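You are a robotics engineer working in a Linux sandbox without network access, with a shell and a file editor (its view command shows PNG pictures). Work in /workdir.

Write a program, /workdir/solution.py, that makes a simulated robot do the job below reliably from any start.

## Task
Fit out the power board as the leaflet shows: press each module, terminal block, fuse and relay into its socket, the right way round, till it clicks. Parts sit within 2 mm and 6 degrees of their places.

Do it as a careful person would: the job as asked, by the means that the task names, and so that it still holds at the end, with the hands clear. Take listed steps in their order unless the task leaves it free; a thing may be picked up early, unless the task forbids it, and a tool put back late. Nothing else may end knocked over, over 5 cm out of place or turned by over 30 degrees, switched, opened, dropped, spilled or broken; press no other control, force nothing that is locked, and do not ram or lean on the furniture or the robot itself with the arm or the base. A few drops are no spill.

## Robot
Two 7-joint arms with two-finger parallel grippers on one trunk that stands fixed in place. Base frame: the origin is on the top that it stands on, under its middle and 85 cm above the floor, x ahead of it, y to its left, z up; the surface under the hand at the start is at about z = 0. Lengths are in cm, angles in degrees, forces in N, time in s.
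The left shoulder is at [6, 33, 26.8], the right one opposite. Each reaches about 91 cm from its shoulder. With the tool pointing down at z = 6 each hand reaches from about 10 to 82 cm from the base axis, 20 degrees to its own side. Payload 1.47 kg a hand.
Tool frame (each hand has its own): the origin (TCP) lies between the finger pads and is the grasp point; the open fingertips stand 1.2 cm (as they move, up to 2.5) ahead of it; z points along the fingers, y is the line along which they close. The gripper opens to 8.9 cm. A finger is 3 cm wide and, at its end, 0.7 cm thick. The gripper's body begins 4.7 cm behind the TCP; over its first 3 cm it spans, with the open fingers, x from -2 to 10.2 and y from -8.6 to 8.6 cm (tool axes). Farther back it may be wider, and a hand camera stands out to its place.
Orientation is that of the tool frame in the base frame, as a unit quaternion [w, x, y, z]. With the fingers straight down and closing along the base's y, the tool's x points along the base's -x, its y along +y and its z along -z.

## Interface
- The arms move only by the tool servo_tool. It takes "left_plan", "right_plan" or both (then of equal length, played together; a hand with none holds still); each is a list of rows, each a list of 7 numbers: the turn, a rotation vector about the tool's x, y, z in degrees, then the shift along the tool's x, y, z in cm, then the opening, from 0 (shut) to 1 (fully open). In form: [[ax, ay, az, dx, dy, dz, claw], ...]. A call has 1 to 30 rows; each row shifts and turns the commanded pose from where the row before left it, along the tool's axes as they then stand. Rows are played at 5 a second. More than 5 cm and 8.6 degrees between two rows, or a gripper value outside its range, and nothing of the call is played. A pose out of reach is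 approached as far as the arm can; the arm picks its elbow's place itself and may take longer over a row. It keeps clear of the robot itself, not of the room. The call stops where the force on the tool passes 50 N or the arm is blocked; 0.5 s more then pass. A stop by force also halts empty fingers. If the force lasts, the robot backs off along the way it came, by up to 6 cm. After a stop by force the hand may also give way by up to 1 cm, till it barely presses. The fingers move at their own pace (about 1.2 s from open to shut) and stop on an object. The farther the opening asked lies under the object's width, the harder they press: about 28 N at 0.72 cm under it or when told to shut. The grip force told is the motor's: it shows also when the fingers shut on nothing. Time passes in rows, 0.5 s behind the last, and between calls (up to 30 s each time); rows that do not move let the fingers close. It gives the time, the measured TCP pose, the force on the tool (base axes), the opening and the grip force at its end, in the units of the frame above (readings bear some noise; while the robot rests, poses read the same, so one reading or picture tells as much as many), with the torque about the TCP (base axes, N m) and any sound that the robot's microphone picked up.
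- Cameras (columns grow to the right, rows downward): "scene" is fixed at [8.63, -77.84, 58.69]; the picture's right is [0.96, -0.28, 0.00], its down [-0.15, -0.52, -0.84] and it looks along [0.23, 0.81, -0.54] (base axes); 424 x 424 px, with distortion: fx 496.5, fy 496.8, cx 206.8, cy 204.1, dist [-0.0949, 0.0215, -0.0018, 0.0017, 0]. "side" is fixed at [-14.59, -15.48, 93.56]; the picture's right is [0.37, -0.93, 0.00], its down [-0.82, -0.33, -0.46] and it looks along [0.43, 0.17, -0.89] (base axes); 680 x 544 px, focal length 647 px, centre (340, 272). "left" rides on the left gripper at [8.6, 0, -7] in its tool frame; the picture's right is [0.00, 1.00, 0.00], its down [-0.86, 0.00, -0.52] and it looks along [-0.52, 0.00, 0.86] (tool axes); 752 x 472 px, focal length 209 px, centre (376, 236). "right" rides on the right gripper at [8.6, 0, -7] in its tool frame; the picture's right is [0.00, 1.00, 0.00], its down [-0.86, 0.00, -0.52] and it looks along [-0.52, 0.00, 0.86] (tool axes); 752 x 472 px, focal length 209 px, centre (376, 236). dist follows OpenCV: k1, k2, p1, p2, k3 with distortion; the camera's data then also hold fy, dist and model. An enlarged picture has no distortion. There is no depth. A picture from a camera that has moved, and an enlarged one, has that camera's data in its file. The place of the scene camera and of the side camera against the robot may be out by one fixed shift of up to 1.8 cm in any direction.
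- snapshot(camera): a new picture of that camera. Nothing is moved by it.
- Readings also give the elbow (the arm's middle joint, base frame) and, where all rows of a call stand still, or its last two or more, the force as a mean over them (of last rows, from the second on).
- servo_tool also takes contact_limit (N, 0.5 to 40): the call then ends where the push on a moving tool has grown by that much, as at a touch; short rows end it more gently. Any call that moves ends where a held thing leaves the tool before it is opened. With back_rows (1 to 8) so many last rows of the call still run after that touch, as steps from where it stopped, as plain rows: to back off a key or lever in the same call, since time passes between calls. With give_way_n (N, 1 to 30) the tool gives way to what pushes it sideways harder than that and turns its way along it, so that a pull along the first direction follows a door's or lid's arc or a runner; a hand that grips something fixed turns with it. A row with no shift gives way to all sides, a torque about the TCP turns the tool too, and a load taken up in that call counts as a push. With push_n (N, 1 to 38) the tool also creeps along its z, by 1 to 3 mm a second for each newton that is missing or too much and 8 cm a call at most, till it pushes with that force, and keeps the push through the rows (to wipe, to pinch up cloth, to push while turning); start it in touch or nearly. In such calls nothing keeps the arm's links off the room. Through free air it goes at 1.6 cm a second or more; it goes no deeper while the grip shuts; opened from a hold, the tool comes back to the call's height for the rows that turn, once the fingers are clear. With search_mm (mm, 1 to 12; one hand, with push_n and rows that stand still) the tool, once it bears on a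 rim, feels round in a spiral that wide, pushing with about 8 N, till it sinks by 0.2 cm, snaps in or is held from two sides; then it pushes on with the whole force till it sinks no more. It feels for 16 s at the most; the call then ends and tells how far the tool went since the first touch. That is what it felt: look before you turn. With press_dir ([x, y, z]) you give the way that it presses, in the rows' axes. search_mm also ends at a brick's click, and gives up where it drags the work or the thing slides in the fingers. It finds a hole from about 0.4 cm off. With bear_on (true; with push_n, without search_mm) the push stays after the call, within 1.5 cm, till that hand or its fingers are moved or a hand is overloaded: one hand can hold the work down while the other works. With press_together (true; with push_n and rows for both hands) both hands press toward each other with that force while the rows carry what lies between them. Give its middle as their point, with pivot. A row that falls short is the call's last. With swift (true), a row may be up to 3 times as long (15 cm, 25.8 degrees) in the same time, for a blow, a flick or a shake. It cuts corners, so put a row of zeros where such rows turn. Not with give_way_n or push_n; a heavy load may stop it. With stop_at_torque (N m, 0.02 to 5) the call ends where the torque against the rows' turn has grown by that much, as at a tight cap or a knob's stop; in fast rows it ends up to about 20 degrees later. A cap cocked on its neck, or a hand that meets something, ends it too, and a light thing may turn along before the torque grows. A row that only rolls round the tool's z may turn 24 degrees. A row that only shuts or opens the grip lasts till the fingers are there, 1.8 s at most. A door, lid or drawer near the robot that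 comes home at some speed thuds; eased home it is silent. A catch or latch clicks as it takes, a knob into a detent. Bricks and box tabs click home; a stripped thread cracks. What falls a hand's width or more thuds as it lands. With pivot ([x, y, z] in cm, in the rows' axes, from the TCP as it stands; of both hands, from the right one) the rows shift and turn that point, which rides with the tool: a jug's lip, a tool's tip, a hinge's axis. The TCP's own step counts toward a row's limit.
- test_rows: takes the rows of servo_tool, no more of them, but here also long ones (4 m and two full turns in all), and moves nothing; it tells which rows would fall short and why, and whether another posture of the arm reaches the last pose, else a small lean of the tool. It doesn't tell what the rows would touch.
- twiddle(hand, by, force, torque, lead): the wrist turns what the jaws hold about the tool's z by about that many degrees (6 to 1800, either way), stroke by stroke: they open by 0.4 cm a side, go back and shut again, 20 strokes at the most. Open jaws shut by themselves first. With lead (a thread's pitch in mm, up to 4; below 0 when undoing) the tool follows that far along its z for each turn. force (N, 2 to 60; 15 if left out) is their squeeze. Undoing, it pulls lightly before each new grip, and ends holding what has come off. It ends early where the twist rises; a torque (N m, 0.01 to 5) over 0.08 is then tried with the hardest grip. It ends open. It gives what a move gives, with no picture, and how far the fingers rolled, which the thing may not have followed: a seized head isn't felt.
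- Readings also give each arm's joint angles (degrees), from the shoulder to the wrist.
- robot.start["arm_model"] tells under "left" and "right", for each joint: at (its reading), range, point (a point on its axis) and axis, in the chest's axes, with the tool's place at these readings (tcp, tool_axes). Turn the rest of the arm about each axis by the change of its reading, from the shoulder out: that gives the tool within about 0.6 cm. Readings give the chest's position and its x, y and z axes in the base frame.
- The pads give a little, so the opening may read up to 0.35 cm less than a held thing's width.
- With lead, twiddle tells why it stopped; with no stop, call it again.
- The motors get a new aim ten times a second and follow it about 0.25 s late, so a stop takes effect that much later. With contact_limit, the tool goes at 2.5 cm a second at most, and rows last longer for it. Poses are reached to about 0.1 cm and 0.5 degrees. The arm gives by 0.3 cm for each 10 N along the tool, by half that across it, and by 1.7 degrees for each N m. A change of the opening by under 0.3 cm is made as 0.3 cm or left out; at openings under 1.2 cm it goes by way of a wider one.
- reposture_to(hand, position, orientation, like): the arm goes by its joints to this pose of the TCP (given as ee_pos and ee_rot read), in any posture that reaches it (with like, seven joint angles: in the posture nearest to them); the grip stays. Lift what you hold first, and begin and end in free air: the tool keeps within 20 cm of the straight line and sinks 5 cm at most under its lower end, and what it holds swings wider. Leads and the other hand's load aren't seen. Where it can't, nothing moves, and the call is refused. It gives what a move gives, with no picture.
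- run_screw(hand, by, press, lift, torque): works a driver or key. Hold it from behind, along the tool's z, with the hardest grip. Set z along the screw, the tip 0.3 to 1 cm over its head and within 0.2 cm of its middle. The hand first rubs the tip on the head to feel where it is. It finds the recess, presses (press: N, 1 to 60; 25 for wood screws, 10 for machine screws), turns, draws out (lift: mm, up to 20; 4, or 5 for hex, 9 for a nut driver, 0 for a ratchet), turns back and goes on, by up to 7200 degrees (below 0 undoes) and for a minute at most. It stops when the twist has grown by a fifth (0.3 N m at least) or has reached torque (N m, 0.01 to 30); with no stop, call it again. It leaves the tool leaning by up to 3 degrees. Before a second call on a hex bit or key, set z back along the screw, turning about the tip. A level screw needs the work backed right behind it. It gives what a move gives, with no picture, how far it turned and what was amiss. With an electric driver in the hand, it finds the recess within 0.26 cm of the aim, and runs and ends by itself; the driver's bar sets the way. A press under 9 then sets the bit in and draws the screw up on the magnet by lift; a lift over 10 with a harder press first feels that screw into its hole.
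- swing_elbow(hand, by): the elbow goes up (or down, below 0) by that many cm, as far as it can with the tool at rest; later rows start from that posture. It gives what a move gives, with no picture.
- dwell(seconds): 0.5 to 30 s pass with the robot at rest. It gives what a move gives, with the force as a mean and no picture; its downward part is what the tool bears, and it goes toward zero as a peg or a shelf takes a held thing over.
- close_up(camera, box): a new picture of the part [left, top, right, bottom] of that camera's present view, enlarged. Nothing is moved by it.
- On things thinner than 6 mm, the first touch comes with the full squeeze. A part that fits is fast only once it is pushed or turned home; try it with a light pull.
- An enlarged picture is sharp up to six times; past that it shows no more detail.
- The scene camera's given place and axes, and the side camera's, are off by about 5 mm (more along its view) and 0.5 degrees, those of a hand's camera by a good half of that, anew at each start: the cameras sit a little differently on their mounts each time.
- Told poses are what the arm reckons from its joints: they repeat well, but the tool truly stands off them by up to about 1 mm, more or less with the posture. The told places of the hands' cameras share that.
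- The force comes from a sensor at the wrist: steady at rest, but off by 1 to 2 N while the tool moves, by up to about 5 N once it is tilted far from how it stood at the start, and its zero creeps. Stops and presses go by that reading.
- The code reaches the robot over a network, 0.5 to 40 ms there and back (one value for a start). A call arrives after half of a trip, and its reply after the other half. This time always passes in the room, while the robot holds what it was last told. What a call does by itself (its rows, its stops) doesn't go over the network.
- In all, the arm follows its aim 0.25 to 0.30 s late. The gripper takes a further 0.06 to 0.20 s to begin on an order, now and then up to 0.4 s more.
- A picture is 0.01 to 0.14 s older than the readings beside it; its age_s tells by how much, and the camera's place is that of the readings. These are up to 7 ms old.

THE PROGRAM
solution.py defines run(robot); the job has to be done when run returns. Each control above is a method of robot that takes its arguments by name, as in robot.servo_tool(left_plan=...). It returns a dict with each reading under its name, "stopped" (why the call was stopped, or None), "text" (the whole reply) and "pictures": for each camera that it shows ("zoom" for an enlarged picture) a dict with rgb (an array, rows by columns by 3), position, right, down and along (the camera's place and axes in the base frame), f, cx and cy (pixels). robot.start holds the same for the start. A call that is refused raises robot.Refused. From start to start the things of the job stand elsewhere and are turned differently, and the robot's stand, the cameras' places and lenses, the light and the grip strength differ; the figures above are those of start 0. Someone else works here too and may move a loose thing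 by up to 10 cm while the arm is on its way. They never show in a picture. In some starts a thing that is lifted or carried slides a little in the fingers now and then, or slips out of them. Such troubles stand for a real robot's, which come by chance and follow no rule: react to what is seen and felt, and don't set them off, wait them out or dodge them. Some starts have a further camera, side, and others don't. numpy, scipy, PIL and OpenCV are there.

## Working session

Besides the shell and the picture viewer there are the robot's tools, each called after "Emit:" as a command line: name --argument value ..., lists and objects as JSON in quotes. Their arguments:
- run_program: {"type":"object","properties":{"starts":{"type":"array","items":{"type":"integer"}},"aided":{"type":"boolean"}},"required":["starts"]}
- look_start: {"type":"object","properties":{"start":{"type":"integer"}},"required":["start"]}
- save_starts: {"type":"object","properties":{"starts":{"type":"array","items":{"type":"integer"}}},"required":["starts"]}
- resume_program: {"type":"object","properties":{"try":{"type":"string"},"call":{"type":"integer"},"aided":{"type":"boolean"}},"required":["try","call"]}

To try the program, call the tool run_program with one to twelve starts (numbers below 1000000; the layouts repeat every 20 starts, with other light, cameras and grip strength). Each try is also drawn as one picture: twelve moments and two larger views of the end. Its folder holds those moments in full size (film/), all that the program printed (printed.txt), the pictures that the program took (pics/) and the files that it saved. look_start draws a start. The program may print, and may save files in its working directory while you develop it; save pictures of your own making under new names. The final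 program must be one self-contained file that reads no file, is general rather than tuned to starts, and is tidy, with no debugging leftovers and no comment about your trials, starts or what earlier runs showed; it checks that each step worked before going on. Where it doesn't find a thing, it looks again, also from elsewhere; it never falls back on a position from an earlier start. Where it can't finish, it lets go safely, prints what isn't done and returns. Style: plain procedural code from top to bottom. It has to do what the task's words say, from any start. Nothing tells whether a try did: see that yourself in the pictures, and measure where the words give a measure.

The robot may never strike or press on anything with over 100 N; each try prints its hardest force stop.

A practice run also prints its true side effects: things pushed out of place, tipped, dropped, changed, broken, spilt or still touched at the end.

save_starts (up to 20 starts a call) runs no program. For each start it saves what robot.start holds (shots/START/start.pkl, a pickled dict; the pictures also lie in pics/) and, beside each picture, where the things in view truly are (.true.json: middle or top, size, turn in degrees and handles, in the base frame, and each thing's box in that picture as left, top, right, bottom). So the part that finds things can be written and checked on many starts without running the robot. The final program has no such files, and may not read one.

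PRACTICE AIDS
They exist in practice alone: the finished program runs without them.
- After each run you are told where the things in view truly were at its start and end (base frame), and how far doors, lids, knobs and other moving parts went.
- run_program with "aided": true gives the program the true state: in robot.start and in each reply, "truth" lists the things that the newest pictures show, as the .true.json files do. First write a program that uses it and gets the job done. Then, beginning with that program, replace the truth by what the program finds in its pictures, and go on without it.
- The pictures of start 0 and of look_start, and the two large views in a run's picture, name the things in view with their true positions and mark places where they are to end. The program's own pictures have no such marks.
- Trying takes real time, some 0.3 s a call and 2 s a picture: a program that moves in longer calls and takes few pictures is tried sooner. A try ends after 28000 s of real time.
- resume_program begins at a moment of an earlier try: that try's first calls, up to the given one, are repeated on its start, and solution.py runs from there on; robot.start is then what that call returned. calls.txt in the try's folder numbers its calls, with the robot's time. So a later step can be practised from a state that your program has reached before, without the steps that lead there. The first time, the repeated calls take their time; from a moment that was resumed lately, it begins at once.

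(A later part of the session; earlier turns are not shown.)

```bash
cd /workdir; cat src/a_head.py src/b_models.py src/b_models2.py src/c_fit.py
```

```text
"""Fits out the power board in the leaflet's order: modules, terminal blocks, fuses, relays.

Lengths are in cm and angles in degrees. A pose is a 4 x 4 matrix.
"""
import itertools
from types import SimpleNamespace as Record

import cv2
import numpy as np
from scipy.spatial.transform import Rotation


# ---------------------------------------------------------------- poses

def pose(rot=np.eye(3), pos=(0, 0, 0)):
    T = np.eye(4)
    T[:3, :3], T[:3, 3] = rot, pos
    return T


def shift(x=0.0, y=0.0, z=0.0):
    return pose(pos=(x, y, z))


def turn(x=0.0, y=0.0, z=0.0):
    return pose(Rotation.from_rotvec([x, y, z], degrees=True).as_matrix())


def inverse(T):
    return pose(T[:3, :3].T, -T[:3, :3].T @ T[:3, 3])


def carry(T, points):
    return np.asarray(points, float) @ T[:3, :3].T + T[:3, 3]


def turn_vector(rot):
    return Rotation.from_matrix(rot).as_rotvec(degrees=True)


def unit(v):
    return v / (np.linalg.norm(v, axis=-1, keepdims=True) + 1e-12)


def apart(A, B):
    """Distance and angle between two poses."""
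    return np.linalg.norm(A[:3, 3] - B[:3, 3]), np.linalg.norm(turn_vector(A[:3, :3].T @ B[:3, :3]))


# ---------------------------------------------------------------- what the kit looks like

PAINTS = {"bench": (120, 120, 120), "black": (30, 30, 30), "white": (220, 220, 220), "metal": (130, 130, 130),
          "hole": (5, 5, 5), "gold": (150, 105, 30), "yellow": (170, 125, 10), "red": (170, 22, 15),
          "blue": (18, 50, 150), "pcb blue": (22, 65, 140), "purple": (75, 30, 135), "green": (40, 130, 55),
          "pcb green": (18, 75, 35), "pink": (200, 130, 160), "print": (90, 90, 90)}
PAINT_INDEX = {name: k for k, name in enumerate(PAINTS)}


def edge_colour(inner, outer):
    """The direction in colour space along which an edge between two paints is looked for."""
    change = np.subtract(PAINTS[inner], PAINTS[outer], dtype=float)
    brightness = 0.3
    if "print" in (inner, outer) or (outer == "bench" and inner not in ("black", "white", "hole")):
        brightness = 0.0
    return unit(change - (1 - brightness) * change.mean())


EDGE_COLOUR = np.array([[edge_colour(inner, outer) for outer in PAINTS] for inner in PAINTS])


def block(xs, ys, zs, paint, bevel=0.0, edges=True):
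    """A box; a single number stands for a span to both sides of zero."""
    spans = [sorted(span) if np.ndim(span) else (-span, span) for span in (xs, ys, zs)]
    return Record(low=[s[0] for s in spans], high=[s[1] for s in spans], paint=paint, bevel=bevel, edges=edges)


def about(middle, half):
    return middle - half, middle + half


def build_model(blocks, spacing=0.12):
    """The boxes as arrays, with points spread along their edges."""
    model = Record(low=np.array([b.low for b in blocks], float), high=np.array([b.high for b in blocks], float),
                   paint=np.array([PAINT_INDEX[b.paint] for b in blocks]), bevel=np.array([b.bevel for b in blocks]))
    rows = []
    for k, b in enumerate(blocks):
        size = model.high[k] - model.low[k]
        for axis, side1, side2 in itertools.product(range(3), (0, 1), (0, 1)):
            count = int((size[axis] - 2 * b.bevel) / spacing) if b.edges else 0
            face1, face2 = np.eye(3)[(axis + 1) % 3], np.eye(3)[(axis + 2) % 3]
            for n in range(count):
                along = (b.bevel + (n + 0.5) / count * (size[axis] - 2 * b.bevel)) * np.eye(3)[axis]
                point = model.low[k] + along + size * (side1 * face1 + side2 * face2)
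                rows.append([*point, *face1 * (2 * side1 - 1), *face2 * (2 * side2 - 1), k])
    rows = np.array(rows).reshape(-1, 10)
    model.edge = Record(point=rows[:, :3], face1=rows[:, 3:6], face2=rows[:, 6:9], box=rows[:, 9].astype(int))
    return model


# The board's frame: origin in the middle of its top face, x toward the relays, y toward the red fuse.
# A part's frame: origin in the middle of the face that comes to rest on its socket, axes as the board's once fitted.
RELAY_SEATS = [(3.4, 6.6, 1.3), (3.4, 1.6, 1.3)]
FUSE_SEATS = {"red": (-0.8, 7.0, 0.9), "blue": (-0.8, 3.8, 0.9), "yellow": (-0.8, 0.6, 0.9)}
TERMINAL_SEATS = {2: (-4.4, 5.6, 0.8), 4: (-4.4, -1.2, 0.8)}
DRIVER_SEAT, CONTROLLER_SEAT = (3.2, -3.0, 0.85), (1.4, -7.2, 0.85)


def board_blocks():
    blocks = [block(5.89, 9.19, (-0.16, 0), "pcb green"), block(about(-0.6, 0.3), about(-3.4, 0.39), (0, 0.12), "black")]
    for x, y, top in RELAY_SEATS:
        blocks += [block(about(x, 1.49), about(y, 1.49), (0, top), "black"),
                   block((x - 1.458, x - 1.268), about(y, 1.31), (top, top + 0.003), "white"),
                   block((x - 1.5, x - 1.49), about(y, 1.31), (0.76, 1.19), "white")]
    for colour, (x, y, top) in FUSE_SEATS.items():
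        blocks += [block(about(x, 0.445), about(y, 1.09), (0, top - 0.01), "black"),
                   block((x - 1.157, x - 0.543), about(y, 1.105), (0, 0.004), colour)]
    for poles, (x, y, top) in TERMINAL_SEATS.items():
        blocks += [block(about(x, 0.57), about(y, 0.254 * poles + 0.17), (0, top), "green"),
                   block(about(x, 0.373), about(y, 0.254 * poles - 0.026), (top, top + 0.003), "hole")]
    for (x, y, top), length, row in ((DRIVER_SEAT, 1.1, 0.635), (CONTROLLER_SEAT, 1.99, 0.762)):
        blocks += [block(about(x, length), about(y + row, 0.21), (0, top), "yellow"),
                   block(about(x, length), about(y - row, 0.21), (0, top), "black")]
    return blocks


def pin_rows(count, row):
    blocks = []
    for y, paint in ((row, "yellow"), (-row, "black")):
        blocks.append(block(0.127 * count, about(y, 0.125), (0, 0.25), paint))
        blocks += [block(about(0.254 * (k - (count - 1) / 2), 0.032), about(y, 0.032), (-0.6, 0), "gold") for k in range(count)]
    return blocks


def controller_blocks():
    return [block(2.07, 0.905, (0.25, 0.41), "pcb blue"), block(1.91, (0.625, 0.906), (0.41, 0.414), "yellow"),
            block((1.265, 2.15), 0.38, (0.41, 0.79), "metal", 0.05),
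            block(about(-0.3, 0.36), 0.36, (0.41, 0.525), "black")] + pin_rows(15, 0.762)


def driver_blocks():
    return [block(1.185, 0.785, (0.25, 0.41), "purple"), block(1.025, (0.5, 0.786), (0.41, 0.414), "yellow"),
            block(0.455, 0.45, (0.41, 1.4), "metal"),
            block(about(-0.85, 0.14), 0.14, (0.41, 0.53), "metal", edges=False)] + pin_rows(8, 0.635)


def terminal_blocks(poles):
    half = 0.254 * poles
    blocks = [block(0.75, half + 0.06, (0, 1.2), "green", 0.05), block(0.355, half - 0.045, (-0.69, 0), "green"),
              block(0.275, half - 0.125, (-0.8, -0.69), "green")]
    for y in 0.508 * np.arange(poles) + 0.254 - half:
        blocks += [block((-0.753, -0.75), about(y, 0.17), (0.3, 0.8), "black"),
                   block(about(-0.3, 0.17), about(y, 0.17), (1.2, 1.21), "metal", edges=False),
                   block(about(-0.3, 0.035), about(y, 0.16), (1.21, 1.215), "black")]
    return blocks


def fuse_blocks(colour):
    blocks = [block(0.2, 0.915, (0, 1.04), colour, 0.03), block(0.253, 0.948, (1.04, 1.235), colour, 0.03),
              block(0.16, 0.28, (1.235, 1.238), "print", edges=False)]
    for side in (1, -1):
        blocks += [block(0.04, (side * 0.2, side * 0.73), (-0.65, 0), "metal"),
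                   block(0.08, about(side * 0.68, 0.09), (1.235, 1.238), "metal")]
    return blocks


def relay_blocks():
    return [block(1.39, 1.39, (0, 2.49), "black", 0.1), block((-1.27, -0.79), 1.215, (2.49, 2.493), "white"),
            block((-1.393, -1.39), 1.215, (0.19, 0.67), "white"), block((-0.35, 0.65), 1.05, (2.49, 2.492), "print", edges=False),
            block(about(0.85, 0.04), 0.325, (-1.1, 0), "gold"), block(about(-0.9, 0.325), 0.04, (-1.1, 0), "gold"),
            block(0.325, about(0.9, 0.04), (-1.1, 0), "gold"), block(0.325, about(-0.9, 0.04), (-1.1, 0), "gold")]


BOARD = build_model(board_blocks(), 0.2)


# ---------------------------------------------------------------- fitting a model's edges to pictures

def project(view, points):
    """Pixel positions and depths of points given in the base frame."""
    q = (points - view.eye[:3, 3]) @ view.eye[:3, :3]
    depth = np.maximum(q[..., 2], 1e-3)
    return view.centre + view.f * q[..., :2] / depth[..., None], depth


def rays(view, pixels):
    flat = (np.asarray(pixels, float) - view.centre) / view.f
    return np.concatenate([flat, np.ones(flat.shape[:-1] + (1,))], -1) @ view.eye[:3, :3].T


def sample(image, pixels):
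    grid = np.asarray(pixels, np.float32)
    return cv2.remap(image, grid[..., 0], grid[..., 1], cv2.INTER_LINEAR, borderMode=cv2.BORDER_REPLICATE)


def first_hit(model, origins, directions):
    """For each ray the first box that it meets (-1 for none) and how far along the ray that is."""
    slope = (1 / np.where(abs(directions) < 1e-9, 1e-9, directions)).astype(np.float32)
    origins = np.broadcast_to(origins, directions.shape).astype(np.float32)
    near, far = np.float32(0), np.float32(1e9)
    for axis in range(3):
        a = (model.low[:, axis].astype(np.float32) - origins[:, axis, None]) * slope[:, axis, None]
        b = (model.high[:, axis].astype(np.float32) - origins[:, axis, None]) * slope[:, axis, None]
        near, far = np.maximum(near, np.minimum(a, b)), np.minimum(far, np.maximum(a, b))
    near = np.where(near <= far, near, np.inf)
    reach = near.min(1)
    return np.where(np.isfinite(reach), near.argmin(1), -1), reach


def hidden(view, points):
    """Which points lie outside the picture, or behind something known to stand in its way."""
    pixels, depth = project(view, points)
    height, width = view.image.shape[:2]
    out = (depth < 1) | (pixels < 3).any(-1) | (pixels[..., 0] > width - 4) | (pixels[..., 1] > height - 4)
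    for model, T in view.blockers:
        eye = carry(inverse(T), view.eye[:3, 3])
        out |= first_hit(model, eye, carry(inverse(T), points) - eye)[1] < 0.998
    return out


def outline(model, T, view):
    """The points on the model's edges that a view shows, and the change of colour to expect across each."""
    edge, eye = model.edge, carry(inverse(T), view.eye[:3, 3])
    sight = eye - edge.point
    index = np.nonzero(((sight * edge.face1).sum(1) > 0) != ((sight * edge.face2).sum(1) > 0))[0]
    index = index[~hidden(view, carry(T, edge.point[index]))]
    point, corner, box = edge.point[index], edge.face1[index] + edge.face2[index], edge.box[index]
    outward = unit(np.cross(np.cross(edge.face1[index], edge.face2[index]), sight[index]))
    outward *= np.sign((outward * corner).sum(1))[:, None]
    inside, reach = first_hit(model, eye, point - 0.008 * outward - eye)
    outside, _ = first_hit(model, eye, point + 0.02 * outward - eye)
    inner, outer = model.paint[box], np.where(outside < 0, PAINT_INDEX["bench"], model.paint[outside])
    keep = (inside == box) & (inner != outer)
    point = point + model.bevel[box, None] * (outward - corner)
    pixel = project(view, carry(T, point))[0]
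    along = unit(project(view, carry(T, point + 0.01 * np.cross(edge.face1[index], edge.face2[index])))[0] - pixel)
    normal = along[:, ::-1] * [1, -1]
    normal *= np.sign((normal * (project(view, carry(T, point + 0.01 * outward))[0] - pixel)).sum(1))[:, None]
    change = EDGE_COLOUR[inner, outer]
    keep &= change.any(1)
    return Record(index=index[keep], point=point[keep], pixel=pixel[keep], normal=normal[keep], change=change[keep])


def edge_profiles(view, line, reach):
    """How strongly the picture shows the expected change at each whole step across the edge points."""
    steps = np.arange(-reach - 1, reach + 2)
    across = line.pixel[:, None] + steps[None, :, None] * line.normal[:, None]
    along = (line.normal[:, ::-1] * [1, -1])[:, None] * 1.5
    colours = sum(sample(view.image, across + k * along) for k in (-1, 0, 1)) / 3
    level = colours.mean(2)
    level = 0.5 * level.mean(1, keepdims=True) + 0.25 * (level[:, :-2] + level[:, 2:]) + 12
    return ((colours[:, :-2] - colours[:, 2:]) * line.change[:, None]).sum(2) / level


def nearest_peaks(profile, expected, window):
    """The offset and strength of the best edge near the expected offset in each profile."""
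    reach = profile.shape[1] // 2
    steps = np.arange(1 - reach, reach)
    middle = profile[:, 1:-1]
    peak = (middle >= profile[:, :-2]) & (middle > profile[:, 2:]) & (middle > 0)
    merit = np.sqrt(np.where(peak, middle, 0)) * np.exp(-0.5 * ((steps - expected[:, None]) / window) ** 2)
    rows, best = np.arange(len(profile)), merit.argmax(1)
    a, b, c = profile[rows, best], profile[rows, best + 1], profile[rows, best + 2]
    offset = steps[best] + np.clip(0.5 * (a - c) / np.minimum(a - 2 * b + c, -1e-6), -0.5, 0.5)
    return offset, np.where(merit[rows, best] > 1e-4, np.clip(b / 0.16 - 0.2, 0, 1), 0)


def fit_edges(terms, start, spread, windows=(0.12, 0.06, 0.03, 0.015), prior=None):
    """Finds the numbers x that lay model edges on picture edges.

    Each term is (model, view, placing), where placing(x) is the model's pose as that view has it. spread says
    how far each number may stray from prior. Returns x and the share of the edges that the pictures confirm.
    """
    x, spread = np.array(start, float), np.asarray(spread, float)
    prior = x.copy() if prior is None else prior
    support = 0.0
    for window in windows:
        found = []
        for model, view, placing in terms:
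            T = placing(x)
            line = outline(model, T, view)
            if len(line.point) < 4:
                continue
            scale = view.f / project(view, T[None, :3, 3])[1][0]
            width = max(window * scale, 0.9)
            slopes = np.zeros((len(line.point), len(x)))
            for k in np.nonzero(spread)[0]:
                moved = placing(x + 1e-3 * (np.arange(len(x)) == k))
                if abs(moved - T).max() > 0:
                    slopes[:, k] = ((project(view, carry(moved, line.point))[0] - line.pixel) * line.normal).sum(1) / 1e-3
            found.append((edge_profiles(view, line, int(2.5 * width) + 2), slopes, width, max(0.025 * scale, 1.2)))
        if not found:
            return x, 0.0
        step = np.zeros(len(x))
        for narrowing in (1.0, 0.8, 0.6, 0.5):
            normal_matrix = np.diag(1 / np.maximum(spread, 1e-6) ** 2)
            pull, agreement = normal_matrix @ (prior - x), []
            for profile, slopes, width, tolerance in found:
                offset, strength = nearest_peaks(profile, slopes @ step, width * narrowing)
                miss = offset - slopes @ step
                weight = 0.5 * strength / (1 + (miss / (width * narrowing)) ** 2) ** 2 / width
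                normal_matrix += slopes.T @ (slopes * weight[:, None])
                pull += slopes.T @ (weight * offset)
                agreement.append(strength * np.exp(-0.5 * (miss / tolerance) ** 2))
            step = np.linalg.solve(normal_matrix, pull)
        x += step
        support = np.concatenate(agreement).mean()
    return x, support


def nudged(T, x):
    """T turned by x[3:6] about its own origin and shifted by x[:3], both along the base's axes."""
    return pose(turn(*x[3:6])[:3, :3] @ T[:3, :3], T[:3, 3] + x[:3])


def fit_pose(model, T, views, spread=(0.5, 0.5, 0.5, 15, 15, 15), windows=(0.12, 0.08, 0.05, 0.03, 0.015)):
    x, support = fit_edges([(model, view, lambda x: nudged(T, x)) for view in views], np.zeros(6), spread, windows)
    return nudged(T, x), support
```

```bash
cd /workdir; cat dev/lib.py dev/lg.py dev/mont.py dev/base.py dev/he.py; cat tr.py
```

```text
import sys,glob
for _f in sorted(glob.glob('/workdir/src/[a-y]_*.py')): exec(compile(open(_f).read(),_f,'exec'))
np.set_printoptions(precision=3,suppress=True,linewidth=200)
def mkview(l,C=None,M=None):
    if C is None: C,M=l['position'],np.array([l['right'],l['down'],l['along']])
    M=Rotation.from_matrix(M).as_matrix()
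    return Record(image=cv2.GaussianBlur(l['rgb'].astype(np.float32),(0,0),0.8),eye=pose(M.T,C),f=l['f'],centre=np.array([l['cx'],l['cy']])-0.5,blockers=[])
def draw(view,items,gamma=0.7,r=1,up=1):
    im=np.ascontiguousarray((255*(np.clip(view.image,0,255)/255)**gamma).astype(np.uint8)[...,::-1])
    if up!=1: im=cv2.resize(im,None,fx=up,fy=up,interpolation=cv2.INTER_CUBIC)
    for model,T in items:
        for p in outline(model,T,view).pixel: cv2.circle(im,tuple((((p+.5)*up-.5)*16).round().astype(int)),16*r,(255,0,255) ,-1,cv2.LINE_AA,4)
    return im
def crop(im,view,X,r,size=None,up=1):
    p,d=project(view,np.array([X],float));r=int(r*view.f/d[0]*up)
    M=np.float32([[1,0,r-p[0,0]*up],[0,1,r-p[0,1]*up]]);o=cv2.warpAffine(im,M,(2*r,2*r))
    return cv2.resize(o,(size,size),interpolation=cv2.INTER_AREA) if size else o
import pickle,cv2,numpy as np
from scipy.spatial.transform import Rotation as Rot
np.set_printoptions(precision=3,suppress=True,linewidth=200)
def load(d):
    L=pickle.load(open(f'/workdir/runs/{d}/log.pkl','rb'))
    for l in L:
        l['bgr']=cv2.imdecode(l['png'],1); l['rgb']=np.ascontiguousarray(l['bgr'][...,::-1])
    return L
def qmat(q): return Rot.from_quat([q[1],q[2],q[3],q[0]]).as_matrix()
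import sys,cv2,numpy as np
def mont(files,cols,out='/tmp/m.png',scale=1.0,rot=False,gamma=1.0):
    ims=[cv2.imread(f) if isinstance(f,str) else f for f in files]
    ims=[cv2.resize(i,None,fx=scale,fy=scale,interpolation=cv2.INTER_AREA) for i in ims]
    if rot: ims=[i[::-1,::-1] for i in ims]
    H=max(i.shape[0] for i in ims);W=max(i.shape[1] for i in ims)
    rows=(len(ims)+cols-1)//cols
    M=np.zeros((rows*H,cols*W,3),np.uint8)
    for k,i in enumerate(ims): M[k//cols*H:k//cols*H+i.shape[0],k%cols*W:k%cols*W+i.shape[1]]=i
    if gamma!=1: M=(255*(M/255.)**gamma).astype(np.uint8)
    cv2.imwrite(out,M)
if __name__=='__main__':
    import argparse
    a=argparse.ArgumentParser();a.add_argument('f',nargs='+');a.add_argument('-c',type=int,default=2);a.add_argument('-s',type=float,default=1);a.add_argument('-r',action='store_true');a.add_argument('-g',type=float,default=1);a.add_argument('-o',default='/tmp/m.png')
    a=a.parse_args(); mont(a.f,a.c,a.o,a.s,a.r,a.g)
import numpy as np, cv2, pickle, time
from scipy.spatial.transform import Rotation as Rot
DOWN=np.array([[-1.,0,0],[0,1,0],[0,0,-1]])
def Rz(a): return Rot.from_euler('z',a,degrees=True).as_matrix()
def Ry(a): return Rot.from_euler('y',a,degrees=True).as_matrix()
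def Rx(a): return Rot.from_euler('x',a,degrees=True).as_matrix()
def qmat(q): return Rot.from_quat([q[1],q[2],q[3],q[0]]).as_matrix()
S={}
def init(robot):
    S['r']=robot; S['last']=robot.start; S['grip']={h:robot.start[h+'_opening']/8.89 for h in('left','right')}
def pose(h):
    r=S['last']; return np.array(r[h+'_ee_pos']),qmat(r[h+'_ee_rot'])
def rows_to(p0,R0,p1,R1,g,step=4.0,ang=8.0):
    rv=Rot.from_matrix(R0.T@R1).as_rotvec(degrees=True)
    n=int(max(1,np.ceil(np.linalg.norm(p1-p0)/step),np.ceil(np.linalg.norm(rv)/ang)))
    rows=[];R=R0
    for i in range(n):
        rows.append(list(rv/n)+list(R.T@(p1-p0)/n)+[min(1,g)])
        R=R@Rot.from_rotvec(rv/n,degrees=True).as_matrix()
    return rows
def go(h,p,R,g=None,step=4.0,**kw):
    if g is not None: S['grip'][h]=g
    p0,R0=pose(h)
    rows=rows_to(p0,R0,np.array(p,float),R,S['grip'][h],step)
    for i in range(0,len(rows),30):
        S['last']=S['r'].servo_tool(**{h+'_plan':[[float(x) for x in r] for r in rows[i:i+30]]},**kw)
    return S['last']
def cam_pose(c,look,dist,R):
    # tool position so that the camera looks at `look` from dist
    along=R@np.array([-0.5165,0,0.8563])
    return np.array(look)-along*dist-R@np.array([8.6,0,-7])
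CAMP=np.array([8.6,0,-7.]); CAMR=np.array([[0,1,0],[-0.8563,0,-0.5165],[-0.5165,0,0.8563]])
def campose(h):
    p,R=pose(h); return p+R@CAMP, CAMR@R.T
def zoom_at(h,X,half=None,z=6.0):
    c,M=campose(h); q=M@(np.array(X,float)-c); u=376+209*q[0]/q[2]; v=236+209*q[1]/q[2]
    if half: z=min(6,max(1,236/(209*half/q[2])))
    w,hh=376/z,236/z
    u=np.clip(u,w,752-w); v=np.clip(v,hh,472-hh)
    r=S['r'].close_up(camera=h,box=[float(u-w),float(v-hh),float(u+w),float(v+hh)]); return r['pictures']['zoom']
LOG=[]
def rec(tag,h,X,half=None,z=6.0):
    p=zoom_at(h,X,half,z); r=S['r'].dwell(seconds=0.5) if False else S['last']
    d={k:v for k,v in p.items() if k!='rgb'}; d['png']=cv2.imencode('.png',p['rgb'][...,::-1])[1]
    d.update(tag=tag,hand=h,X=X,state={k:v for k,v in r.items() if k not in('pictures','text')})
    LOG.append(d); return p
def settle(): S['last']=S['r'].dwell(seconds=0.6)
def save(): pickle.dump(LOG,open('log.pkl','wb'))
YAW={'left':0,'right':0}
def goyaw(h,p,yaw,tilt=0):
    while abs(yaw-YAW[h])>150:
        YAW[h]+=np.sign(yaw-YAW[h])*90; go(h,pose(h)[0],Rz(YAW[h])@DOWN)
    YAW[h]=yaw; return go(h,p,Rz(yaw)@DOWN@Ry(tilt))
def view(tag,h,X,yaw,elev,dist,half=None):
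    X=np.array(X,float); d=Rz(yaw)@np.array([np.cos(np.radians(elev)),0,-np.sin(np.radians(elev))])
    c=X-d*dist; R=Rz(yaw)@DOWN; p=c-R@CAMP
    p0=pose(h)[0]
    if np.linalg.norm(p0[:2]-p[:2])>1 : go(h,[p0[0],p0[1],max(p0[2],10)],pose(h)[1]); goyaw(h,[p[0],p[1],max(p[2],10)],yaw)
    goyaw(h,p,yaw); settle(); return rec(tag,h,X,half)
from pfit import *
EYE=pose(np.array([[0,1,0],[-0.8557,0,-0.5175],[-0.5175,0,0.8557]]).T,[8.6,0,-7.03]); EYE[:3,:3]=Rotation.from_matrix(EYE[:3,:3]).as_matrix()
def calib(run,hand,B0):
    L=load(run); 
    off=np.array([l['position']-(np.array(l['state'][hand+'_ee_pos'])+mkview(l).eye[:3,:3]@EYE[:3,:3].T@EYE[:3,3]) for l in L if l['hand']==hand])
    print('offset',off.mean(0),off.std(0)); off=off.mean(0)
    V=[mkview(l) for l in L if l['hand']==hand and l['tag']=='board']
    for v in V: v.eye[:3,3]-=off
    def corr(x): return pose(turn(*x[9:12])[:3,:3],x[6:9])
    terms=[(BOARD,v,lambda x,v=v: v.eye@inverse(corr(x))@inverse(v.eye)@nudged(B0,x)) for v in V]
    x,s=fit_edges(terms,np.zeros(12),[.5,.5,.5,1,1,2,.5,.5,.5,.5,.5,.5],(0.5,.3,.2,.12,.06,.03,.015))
    print(run,hand,nudged(B0,x)[:3,3],x[3:],s)
    for v in V:
        v.eye=v.eye@corr(x); T,s=fit_pose(BOARD,nudged(B0,x),[v],spread=(.1,.1,.1,.05,.05,.05)); print('   ',T[:3,3]-nudged(B0,x)[:3,3],round(s,2),end='')
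    print()
    return off,corr(x)
if __name__=='__main__':
    out={}
    for run in('006_start2','006_start22'):
        for h in('left','right'): out[run,h]=calib(run,h,shift(27.8,-13,2.0))
    pickle.dump(out,open('he006.pkl','wb'))
import json,glob,pickle,sys
PARTS=['plug-in relay','red blade fuse','blue blade fuse','yellow blade fuse','small terminal block','large terminal block','driver module','controller module']
def truth(i):
    out={}
    for f in glob.glob(f'shots/{i}/pics/*.true.json'):
        for t in json.load(open(f))['things']:
            out[(t['name'],tuple(t['centre']))]=t
    return list(out.values())
if __name__=='__main__':
  for i in range(20):
    s=pickle.load(open(f'shots/{i}/start.pkl','rb'))
    print('---',i,s['left_ee_pos'],s['right_ee_pos'],s['chest position'],[k for k in s if isinstance(s[k],dict)])
    for t in sorted(truth(i),key=lambda t:t['name']):
        if 'drawer' in t['name']: continue
        print('  ',t['name'],t['centre'],t.get('size'),t.get('yaw'),t.get('tilt'),t.get('foot_top_z'))
```

```bash
cd /workdir; python3 tr.py | grep -v -e leaflet -e solder -e 'tester' -e battery | cut -c1-110 | head -330
```

```text
--- 0 [41.52, 20.42, 31.6] [37.15, -12.53, 33.3] [0.02, 0.01, 26.8] ['pictures', 'arm_model']
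   blue blade fuse [19.7, 10.1, 1.1] [1.9, 0.5, 1.9] 24.0 87 [0.8, 1.4]
   controller module [33.5, -19.8, 1.6] [1.8, 4.2, 1.4] 83.0 0 [0.9, 2.3]
   driver module [33.2, -33.7, 1.0] [1.6, 2.4, 2.0] -137.0 0 [0.0, 2.0]
   large terminal block [21.3, -15.8, 1.9] [2.2, 1.5, 2.0] 164.0 0 [0.9, 2.9]
   micro servo [65.8, 20.8, 21.1] [3.2, 2.6, 1.2] -98.0 0 [20.5, 21.7]
   plug-in relay [30.0, 19.3, 2.7] [2.8, 2.8, 3.6] 167.0 0 [0.9, 4.5]
   plug-in relay [31.4, 11.4, 2.7] [2.8, 2.8, 3.6] 0.0 0 [0.9, 4.5]
   red blade fuse [17.0, 11.9, 0.9] [1.9, 0.5, 1.9] -111.0 180 [0.0, 1.9]
   small terminal block [19.9, -31.7, 1.0] [1.1, 1.5, 2.0] -151.0 0 [0.0, 2.0]
   yellow blade fuse [24.4, 18.0, 1.6] [1.9, 0.5, 1.9] -95.0 45 [0.7, 2.6]
--- 1 [34.38, 18.68, 34.03] [37.06, -12.7, 34.31] [-0.02, 0.0, 26.78] ['pictures', 'arm_model']
   blue blade fuse [23.0, 10.6, 2.2] [1.9, 0.5, 1.9] -90.0 0 [1.3, 3.1]
   breadboard [61.9, -3.0, 21.8] [4.8, 3.5, 0.8] -90.0 0 [21.3, 22.2]
   controller module [28.0, -19.2, 1.6] [1.8, 4.2, 1.4] -87.0 0 [0.9, 2.3]
   driver module [34.4, -23.1, 1.9] [1.6, 2.4, 2.0] 19.0 0 [0.9, 2.9]
   large terminal block [24.9, -15.8, 1.9] [2.2, 1.5, 2.0] -17.0 0 [0.9, 2.9]
   plug-in relay [29.6, 14.4, 2.7] [2.8, 2.8, 3.6] -161.0 0 [0.9, 4.5]
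   plug-in relay [32.7, 9.5, 2.7] [2.8, 2.8, 3.6] -103.0 0 [0.9, 4.5]
   red blade fuse [25.4, 17.1, 1.1] [1.9, 0.5, 1.9] -14.0 87 [0.8, 1.4]
   small terminal block [16.9, -26.1, 0.6] [1.1, 1.5, 2.0] 30.0 90 [0.0, 1.1]
   yellow blade fuse [25.0, 28.3, 0.2] [1.9, 0.5, 1.9] 28.0 87 [-0.1, 0.5]
--- 2 [38.75, 5.56, 32.03] [39.06, -32.0, 30.1] [0.0, 0.01, 26.79] ['pictures', 'arm_model']
   blue blade fuse [17.5, 0.2, 0.2] [1.9, 0.5, 1.9] 154.0 87 [-0.1, 0.5]
   controller module [31.2, -27.8, 1.6] [1.8, 4.2, 1.4] -96.0 0 [0.9, 2.3]
   driver module [33.4, -33.4, 1.9] [1.6, 2.4, 2.0] -175.0 0 [0.9, 2.9]
   large terminal block [23.0, -27.8, 1.9] [2.2, 1.5, 2.0] -85.0 0 [0.9, 2.9]
   plug-in relay [27.1, 18.6, 1.8] [2.8, 2.8, 3.6] 125.0 0 [0.0, 3.6]
   plug-in relay [30.7, 2.7, 2.7] [2.8, 2.8, 3.6] -57.0 0 [0.9, 4.5]
   red blade fuse [23.0, 4.8, 2.2] [1.9, 0.5, 1.9] -90.0 0 [1.3, 3.1]
   small terminal block [17.3, -27.1, 1.0] [1.1, 1.5, 2.0] 107.0 0 [0.0, 2.0]
   yellow blade fuse [18.8, 13.1, 0.2] [1.9, 0.5, 1.9] -171.0 87 [-0.1, 0.5]
--- 3 [35.02, 17.4, 34.83] [43.25, -16.53, 27.69] [-0.0, -0.02, 26.8] ['pictures', 'arm_model']
   blue blade fuse [5.1, 7.3, 0.2] [1.9, 0.5, 1.9] -39.0 87 [-0.1, 0.5]
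   controller module [26.2, -17.8, 1.6] [1.8, 4.2, 1.4] -96.0 0 [0.9, 2.3]
   driver module [27.3, -32.7, 1.0] [1.6, 2.4, 2.0] 5.0 127 [-0.6, 2.5]
   large terminal block [20.5, -17.0, 1.9] [2.2, 1.5, 2.0] 154.0 0 [0.9, 2.9]
   plug-in relay [29.8, 18.2, 2.7] [2.8, 2.8, 3.6] 108.0 0 [0.9, 4.5]
   plug-in relay [27.7, 10.5, 2.7] [2.8, 2.8, 3.6] -175.0 0 [0.9, 4.5]
   red blade fuse [20.1, 12.8, 1.1] [1.9, 0.5, 1.9] 61.0 87 [0.8, 1.4]
   small terminal block [9.8, -19.6, 1.0] [1.1, 1.5, 2.0] 26.0 180 [0.0, 2.0]
   yellow blade fuse [17.5, 24.1, 0.2] [1.9, 0.5, 1.9] -91.0 87 [-0.1, 0.5]
--- 4 [38.23, 26.1, 28.92] [38.73, -5.67, 28.52] [-0.02, -0.0, 26.79] ['pictures', 'arm_model']
   blue blade fuse [11.5, 7.7, 0.2] [1.9, 0.5, 1.9] 38.0 87 [-0.1, 0.5]
   controller module [26.2, -17.8, 1.6] [1.8, 4.2, 1.4] -96.0 0 [0.9, 2.3]
   driver module [30.3, -21.6, 1.9] [1.6, 2.4, 2.0] -154.0 0 [0.9, 2.9]
   large terminal block [18.0, -17.8, 1.9] [2.2, 1.5, 2.0] -85.0 0 [0.9, 2.9]
   plug-in relay [28.8, 26.5, 1.4] [2.8, 2.8, 3.6] -143.0 90 [0.0, 2.8]
   plug-in relay [26.4, 11.4, 2.7] [2.8, 2.8, 3.6] 0.0 0 [0.9, 4.5]
   red blade fuse [20.5, 15.2, 1.1] [1.9, 0.5, 1.9] -16.0 87 [0.8, 1.4]
   small terminal block [12.3, -14.0, 1.0] [1.1, 1.5, 2.0] 140.0 0 [0.0, 2.0]
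   yellow blade fuse [14.2, 23.9, 0.2] [1.9, 0.5, 1.9] -118.0 87 [-0.1, 0.5]
--- 5 [40.29, 47.82, 31.69] [46.28, 0.86, 30.48] [-0.01, -0.01, 26.78] ['pictures', 'arm_model']
   blue blade fuse [23.0, 15.6, 2.2] [1.9, 0.5, 1.9] -90.0 0 [1.3, 3.1]
   breadboard [62.0, 2.0, 21.8] [4.8, 3.5, 0.8] -90.0 0 [21.3, 22.2]
   controller module [31.2, -12.8, 1.6] [1.8, 4.2, 1.4] -96.0 0 [0.9, 2.3]
   driver module [30.9, -21.7, 1.9] [1.6, 2.4, 2.0] -102.0 0 [0.9, 2.9]
   large terminal block [18.9, -3.9, 1.9] [2.2, 1.5, 2.0] -39.0 0 [0.9, 2.9]
   plug-in relay [32.7, 32.5, 1.8] [2.8, 2.8, 3.6] 126.0 0 [0.0, 3.6]
   plug-in relay [31.4, 16.4, 2.7] [2.8, 2.8, 3.6] 0.0 0 [0.9, 4.5]
   red blade fuse [23.0, 19.8, 2.2] [1.9, 0.5, 1.9] -90.0 0 [1.3, 3.1]
   six-way terminal block [67.2, 2.0, 25.7] [3.0, 1.0, 1.4] -20.0 0 [25.0, 26.4]
   small terminal block [22.5, -17.6, 1.9] [1.1, 1.5, 2.0] 13.0 0 [0.9, 2.9]
   yellow blade fuse [25.1, 25.7, 1.1] [1.9, 0.5, 1.9] -166.0 87 [0.8, 1.4]
--- 6 [40.97, 21.53, 31.07] [43.61, -15.51, 26.29] [0.0, 0.0, 26.79] ['pictures', 'arm_model']
   blue blade fuse [23.0, 10.6, 2.2] [1.9, 0.5, 1.9] -90.0 0 [1.3, 3.1]
   controller module [32.6, -16.2, 1.6] [1.8, 4.2, 1.4] -10.0 0 [0.9, 2.3]
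   driver module [28.4, -30.5, 1.0] [1.6, 2.4, 2.0] -22.0 0 [0.0, 2.0]
   large terminal block [23.0, -17.8, 1.9] [2.2, 1.5, 2.0] -85.0 0 [0.9, 2.9]
   plug-in relay [37.9, 21.8, 1.8] [2.8, 2.8, 3.6] 90.0 0 [0.0, 3.6]
   plug-in relay [34.5, 12.3, 2.7] [2.8, 2.8, 3.6] -154.0 0 [0.9, 4.5]
   red blade fuse [24.5, 15.2, 1.6] [1.9, 0.5, 1.9] -93.0 45 [0.7, 2.5]
   small terminal block [33.3, -34.7, 1.0] [1.1, 1.5, 2.0] 72.0 0 [0.0, 2.0]
   yellow blade fuse [18.1, 23.0, 0.2] [1.9, 0.5, 1.9] -173.0 87 [-0.1, 0.5]
--- 7 [44.06, 28.04, 25.31] [36.23, -14.76, 34.26] [-0.01, -0.02, 26.8] ['pictures', 'arm_model']
   blue blade fuse [23.0, 10.6, 2.2] [1.9, 0.5, 1.9] -90.0 0 [1.3, 3.1]
   controller module [32.7, -18.1, 1.6] [1.8, 4.2, 1.4] 143.0 0 [0.9, 2.3]
   driver module [35.3, -33.4, 1.0] [1.6, 2.4, 2.0] -146.0 127 [-0.6, 2.5]
   large terminal block [19.8, -17.3, 1.9] [2.2, 1.5, 2.0] -85.0 0 [0.9, 2.9]
   plug-in relay [38.1, 26.3, 1.4] [2.8, 2.8, 3.6] 123.0 90 [0.0, 2.8]
   plug-in relay [32.5, 11.8, 2.7] [2.8, 2.8, 3.6] -45.0 0 [0.9, 4.5]
   red blade fuse [17.6, 14.7, 0.6] [1.9, 0.5, 1.9] 142.0 75 [-0.2, 1.4]
   small terminal block [17.5, -21.4, 1.0] [1.1, 1.5, 2.0] -11.0 0 [0.0, 2.0]
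   yellow blade fuse [24.9, 17.5, 1.1] [1.9, 0.5, 1.9] 2.0 87 [0.8, 1.4]
--- 8 [41.68, 27.0, 27.58] [38.02, -9.31, 29.25] [-0.0, 0.02, 26.82] ['pictures', 'arm_model']
   blue blade fuse [17.5, 12.1, 0.2] [1.9, 0.5, 1.9] -74.0 87 [-0.1, 0.5]
   controller module [31.2, -17.8, 1.6] [1.8, 4.2, 1.4] -96.0 0 [0.9, 2.3]
   driver module [33.8, -25.7, 1.9] [1.6, 2.4, 2.0] 41.0 0 [0.9, 2.9]
   large terminal block [21.4, -20.3, 1.9] [2.2, 1.5, 2.0] -72.0 0 [0.9, 2.9]
   plug-in relay [37.3, 26.2, 1.8] [2.8, 2.8, 3.6] -55.0 0 [0.0, 3.6]
   plug-in relay [34.3, 11.1, 2.7] [2.8, 2.8, 3.6] -27.0 0 [0.9, 4.5]
   red blade fuse [25.2, 15.2, 1.1] [1.9, 0.5, 1.9] -76.0 87 [0.8, 1.4]
   small terminal block [24.0, -27.0, 1.9] [1.1, 1.5, 2.0] -103.0 0 [0.9, 2.9]
   yellow blade fuse [19.5, 27.5, 0.2] [1.9, 0.5, 1.9] 154.0 87 [-0.1, 0.5]
--- 9 [45.42, 28.16, 24.78] [38.78, -5.71, 29.56] [0.0, -0.01, 26.79] ['pictures', 'arm_model']
   blue blade fuse [19.1, 9.8, 1.1] [1.9, 0.5, 1.9] -35.0 87 [0.8, 1.4]
   controller module [28.6, -19.0, 1.6] [1.8, 4.2, 1.4] 125.0 0 [0.9, 2.3]
   driver module [34.7, -23.7, 1.9] [1.6, 2.4, 2.0] 51.0 0 [0.9, 2.9]
   large terminal block [16.2, -20.6, 0.8] [2.2, 1.5, 2.0] 82.0 90 [0.0, 1.5]
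   plug-in relay [29.7, 24.9, 1.8] [2.8, 2.8, 3.6] 93.0 0 [0.0, 3.6]
   plug-in relay [29.1, 12.3, 2.7] [2.8, 2.8, 3.6] 21.0 0 [0.9, 4.5]
   red blade fuse [16.3, 15.8, 0.2] [1.9, 0.5, 1.9] -98.0 87 [-0.1, 0.5]
   small terminal block [13.7, -24.7, 1.0] [1.1, 1.5, 2.0] 99.0 180 [0.0, 2.0]
   yellow blade fuse [21.9, 29.1, 0.2] [1.9, 0.5, 1.9] 26.0 87 [-0.1, 0.5]
--- 10 [41.48, 20.48, 28.0] [36.78, -13.38, 34.99] [-0.01, 0.01, 26.8] ['pictures', 'arm_model']
   blue blade fuse [17.8, 9.1, 0.9] [1.9, 0.5, 1.9] -87.0 180 [0.0, 1.9]
   controller module [28.9, -18.6, 1.6] [1.8, 4.2, 1.4] 33.0 0 [0.9, 2.3]
   driver module [33.9, -32.0, 1.0] [1.6, 2.4, 2.0] 112.0 0 [0.0, 2.0]
   large terminal block [21.7, -15.2, 1.9] [2.2, 1.5, 2.0] 83.0 0 [0.9, 2.9]
   plug-in relay [34.0, 19.2, 2.7] [2.8, 2.8, 3.6] -125.0 0 [0.9, 4.5]
   plug-in relay [31.4, 11.4, 2.7] [2.8, 2.8, 3.6] 0.0 0 [0.9, 4.5]
   red blade fuse [26.1, 11.3, 1.1] [1.9, 0.5, 1.9] -37.0 87 [0.8, 1.4]
   small terminal block [19.2, -33.6, 1.0] [1.1, 1.5, 2.0] -14.0 0 [0.0, 2.0]
   yellow blade fuse [19.2, 19.5, 1.1] [1.9, 0.5, 1.9] 120.0 87 [0.8, 1.4]
--- 11 [36.66, 37.88, 35.3] [46.22, 2.61, 29.16] [-0.0, 0.01, 26.8] ['pictures', 'arm_model']
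   blue blade fuse [15.7, 14.1, 1.1] [1.9, 0.5, 1.9] -5.0 87 [0.8, 1.4]
   breadboard [57.0, 2.0, 21.8] [4.8, 3.5, 0.8] -90.0 0 [21.3, 22.2]
   controller module [26.2, -12.8, 1.6] [1.8, 4.2, 1.4] -96.0 0 [0.9, 2.3]
   driver module [31.0, -22.6, 1.9] [1.6, 2.4, 2.0] -34.0 0 [0.9, 2.9]
   large terminal block [15.9, -12.2, 1.9] [2.2, 1.5, 2.0] -118.0 0 [0.9, 2.9]
   plug-in relay [33.3, 32.2, 1.8] [2.8, 2.8, 3.6] 90.0 0 [0.0, 3.6]
   plug-in relay [23.7, 15.5, 2.7] [2.8, 2.8, 3.6] 99.0 0 [0.9, 4.5]
   red blade fuse [20.1, 19.3, 1.1] [1.9, 0.5, 1.9] -177.0 87 [0.8, 1.4]
   six-way terminal block [62.2, 2.0, 25.7] [3.0, 1.0, 1.4] -20.0 0 [25.0, 26.4]
   small terminal block [20.2, -18.6, 1.9] [1.1, 1.5, 2.0] 172.0 0 [0.9, 2.9]
   yellow blade fuse [17.5, 28.9, 0.2] [1.9, 0.5, 1.9] 62.0 87 [-0.1, 0.5]
--- 12 [48.82, 35.32, 25.89] [38.45, -7.62, 34.48] [-0.0, 0.02, 26.8] ['pictures', 'arm_model']
   blue blade fuse [17.5, 14.3, 0.2] [1.9, 0.5, 1.9] 116.0 87 [-0.1, 0.5]
   controller module [31.2, -12.8, 1.6] [1.8, 4.2, 1.4] -96.0 0 [0.9, 2.3]
   driver module [34.4, -16.7, 1.9] [1.6, 2.4, 2.0] -129.0 0 [0.9, 2.9]
   large terminal block [20.7, -14.8, 1.9] [2.2, 1.5, 2.0] -68.0 0 [0.9, 2.9]
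   micro servo [65.8, 25.8, 21.1] [3.2, 2.6, 1.2] -98.0 0 [20.5, 21.7]
   plug-in relay [34.7, 23.6, 2.7] [2.8, 2.8, 3.6] 172.0 0 [0.9, 4.5]
   plug-in relay [29.6, 18.6, 2.7] [2.8, 2.8, 3.6] 178.0 0 [0.9, 4.5]
   red blade fuse [18.3, 18.4, 0.8] [1.9, 0.5, 1.9] -1.0 88 [-0.1, 1.7]
   small terminal block [23.7, -25.7, 0.8] [1.1, 1.5, 2.0] 34.0 90 [0.0, 1.5]
   yellow blade fuse [23.3, 31.7, 0.2] [1.9, 0.5, 1.9] 105.0 87 [-0.1, 0.5]
--- 13 [37.98, 9.58, 32.33] [40.81, -21.83, 30.3] [0.0, 0.0, 26.81] ['pictures', 'arm_model']
   blue blade fuse [23.0, 0.6, 2.2] [1.9, 0.5, 1.9] -90.0 0 [1.3, 3.1]
   controller module [27.0, -26.8, 1.6] [1.8, 4.2, 1.4] 31.0 0 [0.9, 2.3]
   driver module [34.5, -32.1, 1.9] [1.6, 2.4, 2.0] -162.0 0 [0.9, 2.9]
   large terminal block [15.6, -16.3, 0.8] [2.2, 1.5, 2.0] 90.0 90 [0.0, 1.5]
   plug-in relay [24.6, 19.5, 1.8] [2.8, 2.8, 3.6] 168.0 0 [0.0, 3.6]
   plug-in relay [32.1, 2.4, 2.7] [2.8, 2.8, 3.6] 177.0 0 [0.9, 4.5]
   red blade fuse [23.0, 4.8, 2.2] [1.9, 0.5, 1.9] -90.0 0 [1.3, 3.1]
   small terminal block [15.7, -33.0, 0.8] [1.1, 1.5, 2.0] -68.0 90 [0.0, 1.5]
   yellow blade fuse [18.8, 14.9, 0.2] [1.9, 0.5, 1.9] -151.0 87 [-0.1, 0.5]
--- 14 [55.37, 30.32, 25.1] [38.03, -9.76, 29.12] [0.02, 0.0, 26.8] ['pictures', 'arm_model']
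   blue blade fuse [17.0, 13.5, 0.2] [1.9, 0.5, 1.9] -62.0 87 [-0.1, 0.5]
   controller module [30.8, -16.3, 1.6] [1.8, 4.2, 1.4] 5.0 0 [0.9, 2.3]
   driver module [24.8, -30.6, 1.0] [1.6, 2.4, 2.0] -127.0 0 [0.0, 2.0]
   large terminal block [25.5, -15.6, 1.9] [2.2, 1.5, 2.0] 3.0 0 [0.9, 2.9]
   plug-in relay [29.4, 20.9, 2.7] [2.8, 2.8, 3.6] 19.0 0 [0.9, 4.5]
   plug-in relay [31.4, 11.4, 2.7] [2.8, 2.8, 3.6] 0.0 0 [0.9, 4.5]
   red blade fuse [20.7, 17.0, 1.1] [1.9, 0.5, 1.9] 89.0 87 [0.8, 1.4]
   small terminal block [17.5, -19.9, 1.0] [1.1, 1.5, 2.0] -53.0 0 [0.0, 2.0]
   yellow blade fuse [24.7, 24.4, 0.2] [1.9, 0.5, 1.9] -25.0 87 [-0.1, 0.5]
--- 15 [39.53, 24.03, 31.45] [36.88, -13.03, 30.6] [0.03, -0.01, 26.8] ['pictures', 'arm_model']
   blue blade fuse [23.0, 10.6, 2.2] [1.9, 0.5, 1.9] -90.0 0 [1.3, 3.1]
   controller module [34.4, -18.0, 1.6] [1.8, 4.2, 1.4] -175.0 0 [0.9, 2.3]
   driver module [28.6, -22.9, 1.9] [1.6, 2.4, 2.0] -163.0 0 [0.9, 2.9]
   large terminal block [22.2, -20.4, 1.9] [2.2, 1.5, 2.0] 27.0 0 [0.9, 2.9]
   long relay [62.9, 14.9, 26.3] [3.2, 2.0, 2.5] -82.0 0 [25.0, 27.5]
   micro servo [62.4, 20.9, 21.1] [3.2, 2.6, 1.2] -55.0 0 [20.5, 21.7]
   plug-in relay [34.8, 27.8, 1.8] [2.8, 2.8, 3.6] 93.0 0 [0.0, 3.6]
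   plug-in relay [30.0, 12.1, 2.7] [2.8, 2.8, 3.6] 41.0 0 [0.9, 4.5]
   red blade fuse [16.0, 12.9, 0.2] [1.9, 0.5, 1.9] -26.0 87 [-0.1, 0.5]
   relay [63.0, 20.8, 30.3] [1.9, 1.6, 1.6] -90.0 0 [29.5, 31.1]
   small terminal block [22.5, -27.3, 1.9] [1.1, 1.5, 2.0] 87.0 0 [0.9, 2.9]
   yellow blade fuse [17.4, 17.0, 0.2] [1.9, 0.5, 1.9] -180.0 87 [-0.1, 0.5]
--- 16 [40.33, 22.67, 27.81] [37.35, -11.82, 32.39] [-0.01, 0.01, 26.81] ['pictures', 'arm_model']
   blue blade fuse [17.9, 10.4, 0.6] [1.9, 0.5, 1.9] -104.0 59 [-0.2, 1.5]
   controller module [28.7, -17.4, 1.6] [1.8, 4.2, 1.4] -32.0 0 [0.9, 2.3]
   driver module [32.1, -23.1, 1.9] [1.6, 2.4, 2.0] -169.0 0 [0.9, 2.9]
   large terminal block [20.9, -18.8, 1.9] [2.2, 1.5, 2.0] 161.0 0 [0.9, 2.9]
   plug-in relay [31.4, 18.2, 2.7] [2.8, 2.8, 3.6] -98.0 0 [0.9, 4.5]
   plug-in relay [34.1, 12.9, 2.7] [2.8, 2.8, 3.6] -80.0 0 [0.9, 4.5]
   red blade fuse [19.7, 11.2, 1.8] [1.9, 0.5, 1.9] 82.0 180 [0.9, 2.8]
   small terminal block [19.6, -35.3, 1.0] [1.1, 1.5, 2.0] 9.0 0 [0.0, 2.0]
   yellow blade fuse [11.1, 24.2, 0.2] [1.9, 0.5, 1.9] 37.0 87 [-0.1, 0.5]
--- 17 [38.67, 6.23, 28.45] [36.6, -28.36, 33.46] [0.02, -0.0, 26.81] ['pictures', 'arm_model']
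   blue blade fuse [18.4, -2.9, 0.9] [1.9, 0.5, 1.9] -91.0 136 [0.0, 1.7]
   controller module [34.0, -26.6, 1.6] [1.8, 4.2, 1.4] 19.0 0 [0.9, 2.3]
   driver module [27.0, -35.0, 1.9] [1.6, 2.4, 2.0] -76.0 0 [0.9, 2.9]
   large terminal block [13.6, -27.2, 1.0] [2.2, 1.5, 2.0] -164.0 180 [0.0, 2.0]
   plug-in relay [32.1, 10.5, 2.7] [2.8, 2.8, 3.6] 88.0 0 [0.9, 4.5]
   plug-in relay [33.4, 0.5, 2.7] [2.8, 2.8, 3.6] -155.0 0 [0.9, 4.5]
   red blade fuse [23.0, 4.8, 2.2] [1.9, 0.5, 1.9] -90.0 0 [1.3, 3.1]
   small terminal block [21.3, -36.0, 1.9] [1.1, 1.5, 2.0] -174.0 0 [0.9, 2.9]
   yellow blade fuse [22.2, 17.4, 0.2] [1.9, 0.5, 1.9] -158.0 87 [-0.1, 0.5]
--- 18 [45.36, 20.59, 29.2] [43.18, -16.74, 29.13] [-0.02, 0.0, 26.82] ['pictures', 'arm_model']
   blue blade fuse [14.2, 4.5, 1.1] [1.9, 0.5, 1.9] -157.0 87 [0.8, 1.4]
   breadboard [56.9, -8.0, 21.8] [4.8, 3.5, 0.8] -90.0 0 [21.3, 22.2]
   controller module [22.9, -20.7, 1.6] [1.8, 4.2, 1.4] -107.0 0 [0.9, 2.3]
   driver module [25.1, -38.3, 1.0] [1.6, 2.4, 2.0] 167.0 0 [0.0, 2.0]
   large terminal block [14.6, -24.3, 1.9] [2.2, 1.5, 2.0] 53.0 0 [0.9, 2.9]
   long relay [57.9, 9.9, 26.3] [3.2, 2.0, 2.5] -82.0 0 [25.0, 27.5]
   micro servo [60.8, 15.8, 21.1] [3.2, 2.6, 1.2] -98.0 0 [20.5, 21.7]
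   plug-in relay [24.6, 20.5, 1.8] [2.8, 2.8, 3.6] 17.0 0 [0.0, 3.6]
   plug-in relay [28.7, 5.9, 2.7] [2.8, 2.8, 3.6] 61.0 0 [0.9, 4.5]
   red blade fuse [21.0, 8.8, 1.1] [1.9, 0.5, 1.9] 107.0 87 [0.8, 1.4]
   small capacitor [62.0, 15.8, 26.1] [1.6, 1.6, 2.2] -90.0 0 [25.0, 27.2]
   small terminal block [19.1, -26.1, 1.9] [1.1, 1.5, 2.0] 156.0 0 [0.9, 2.9]
   thick tied wire coil [57.1, -20.2, 21.9] [3.8, 3.8, 1.4] -60.0 0 [21.2, 22.6]
   yellow blade fuse [16.3, 18.0, 0.2] [1.9, 0.5, 1.9] -178.0 87 [-0.1, 0.5]
--- 19 [42.07, 19.37, 31.47] [40.39, -22.59, 32.53] [0.01, -0.0, 26.8] ['pictures', 'arm_model']
   blue blade fuse [20.1, 7.4, 1.1] [1.9, 0.5, 1.9] 57.0 87 [0.8, 1.4]
   controller module [26.2, -22.8, 1.6] [1.8, 4.2, 1.4] -96.0 0 [0.9, 2.3]
   driver module [24.7, -27.1, 1.9] [1.6, 2.4, 2.0] 37.0 0 [0.9, 2.9]
   large terminal block [19.7, -24.1, 1.9] [2.2, 1.5, 2.0] 164.0 0 [0.9, 2.9]
   long relay [57.9, 9.9, 26.3] [3.2, 2.0, 2.5] -82.0 0 [25.0, 27.5]
   motor driver board [60.0, 13.9, 34.6] [4.4, 4.2, 1.1] -85.0 0 [34.1, 35.1]
   plug-in relay [26.4, 20.2, 1.4] [2.8, 2.8, 3.6] 165.0 90 [0.0, 2.8]
   plug-in relay [26.4, 6.4, 2.7] [2.8, 2.8, 3.6] 0.0 0 [0.9, 4.5]
   red blade fuse [12.9, 10.4, 0.6] [1.9, 0.5, 1.9] 90.0 56 [-0.2, 1.3]
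   small capacitor [62.0, 15.8, 26.1] [1.6, 1.6, 2.2] -90.0 0 [25.0, 27.2]
   small terminal block [19.5, -37.9, 1.0] [1.1, 1.5, 2.0] -139.0 0 [0.0, 2.0]
   thick tied wire coil [57.1, -20.2, 21.9] [3.8, 3.8, 1.4] -60.0 0 [21.2, 22.6]
   yellow blade fuse [21.4, 20.2, 0.2] [1.9, 0.5, 1.9] -57.0 87 [-0.1, 0.5]
```

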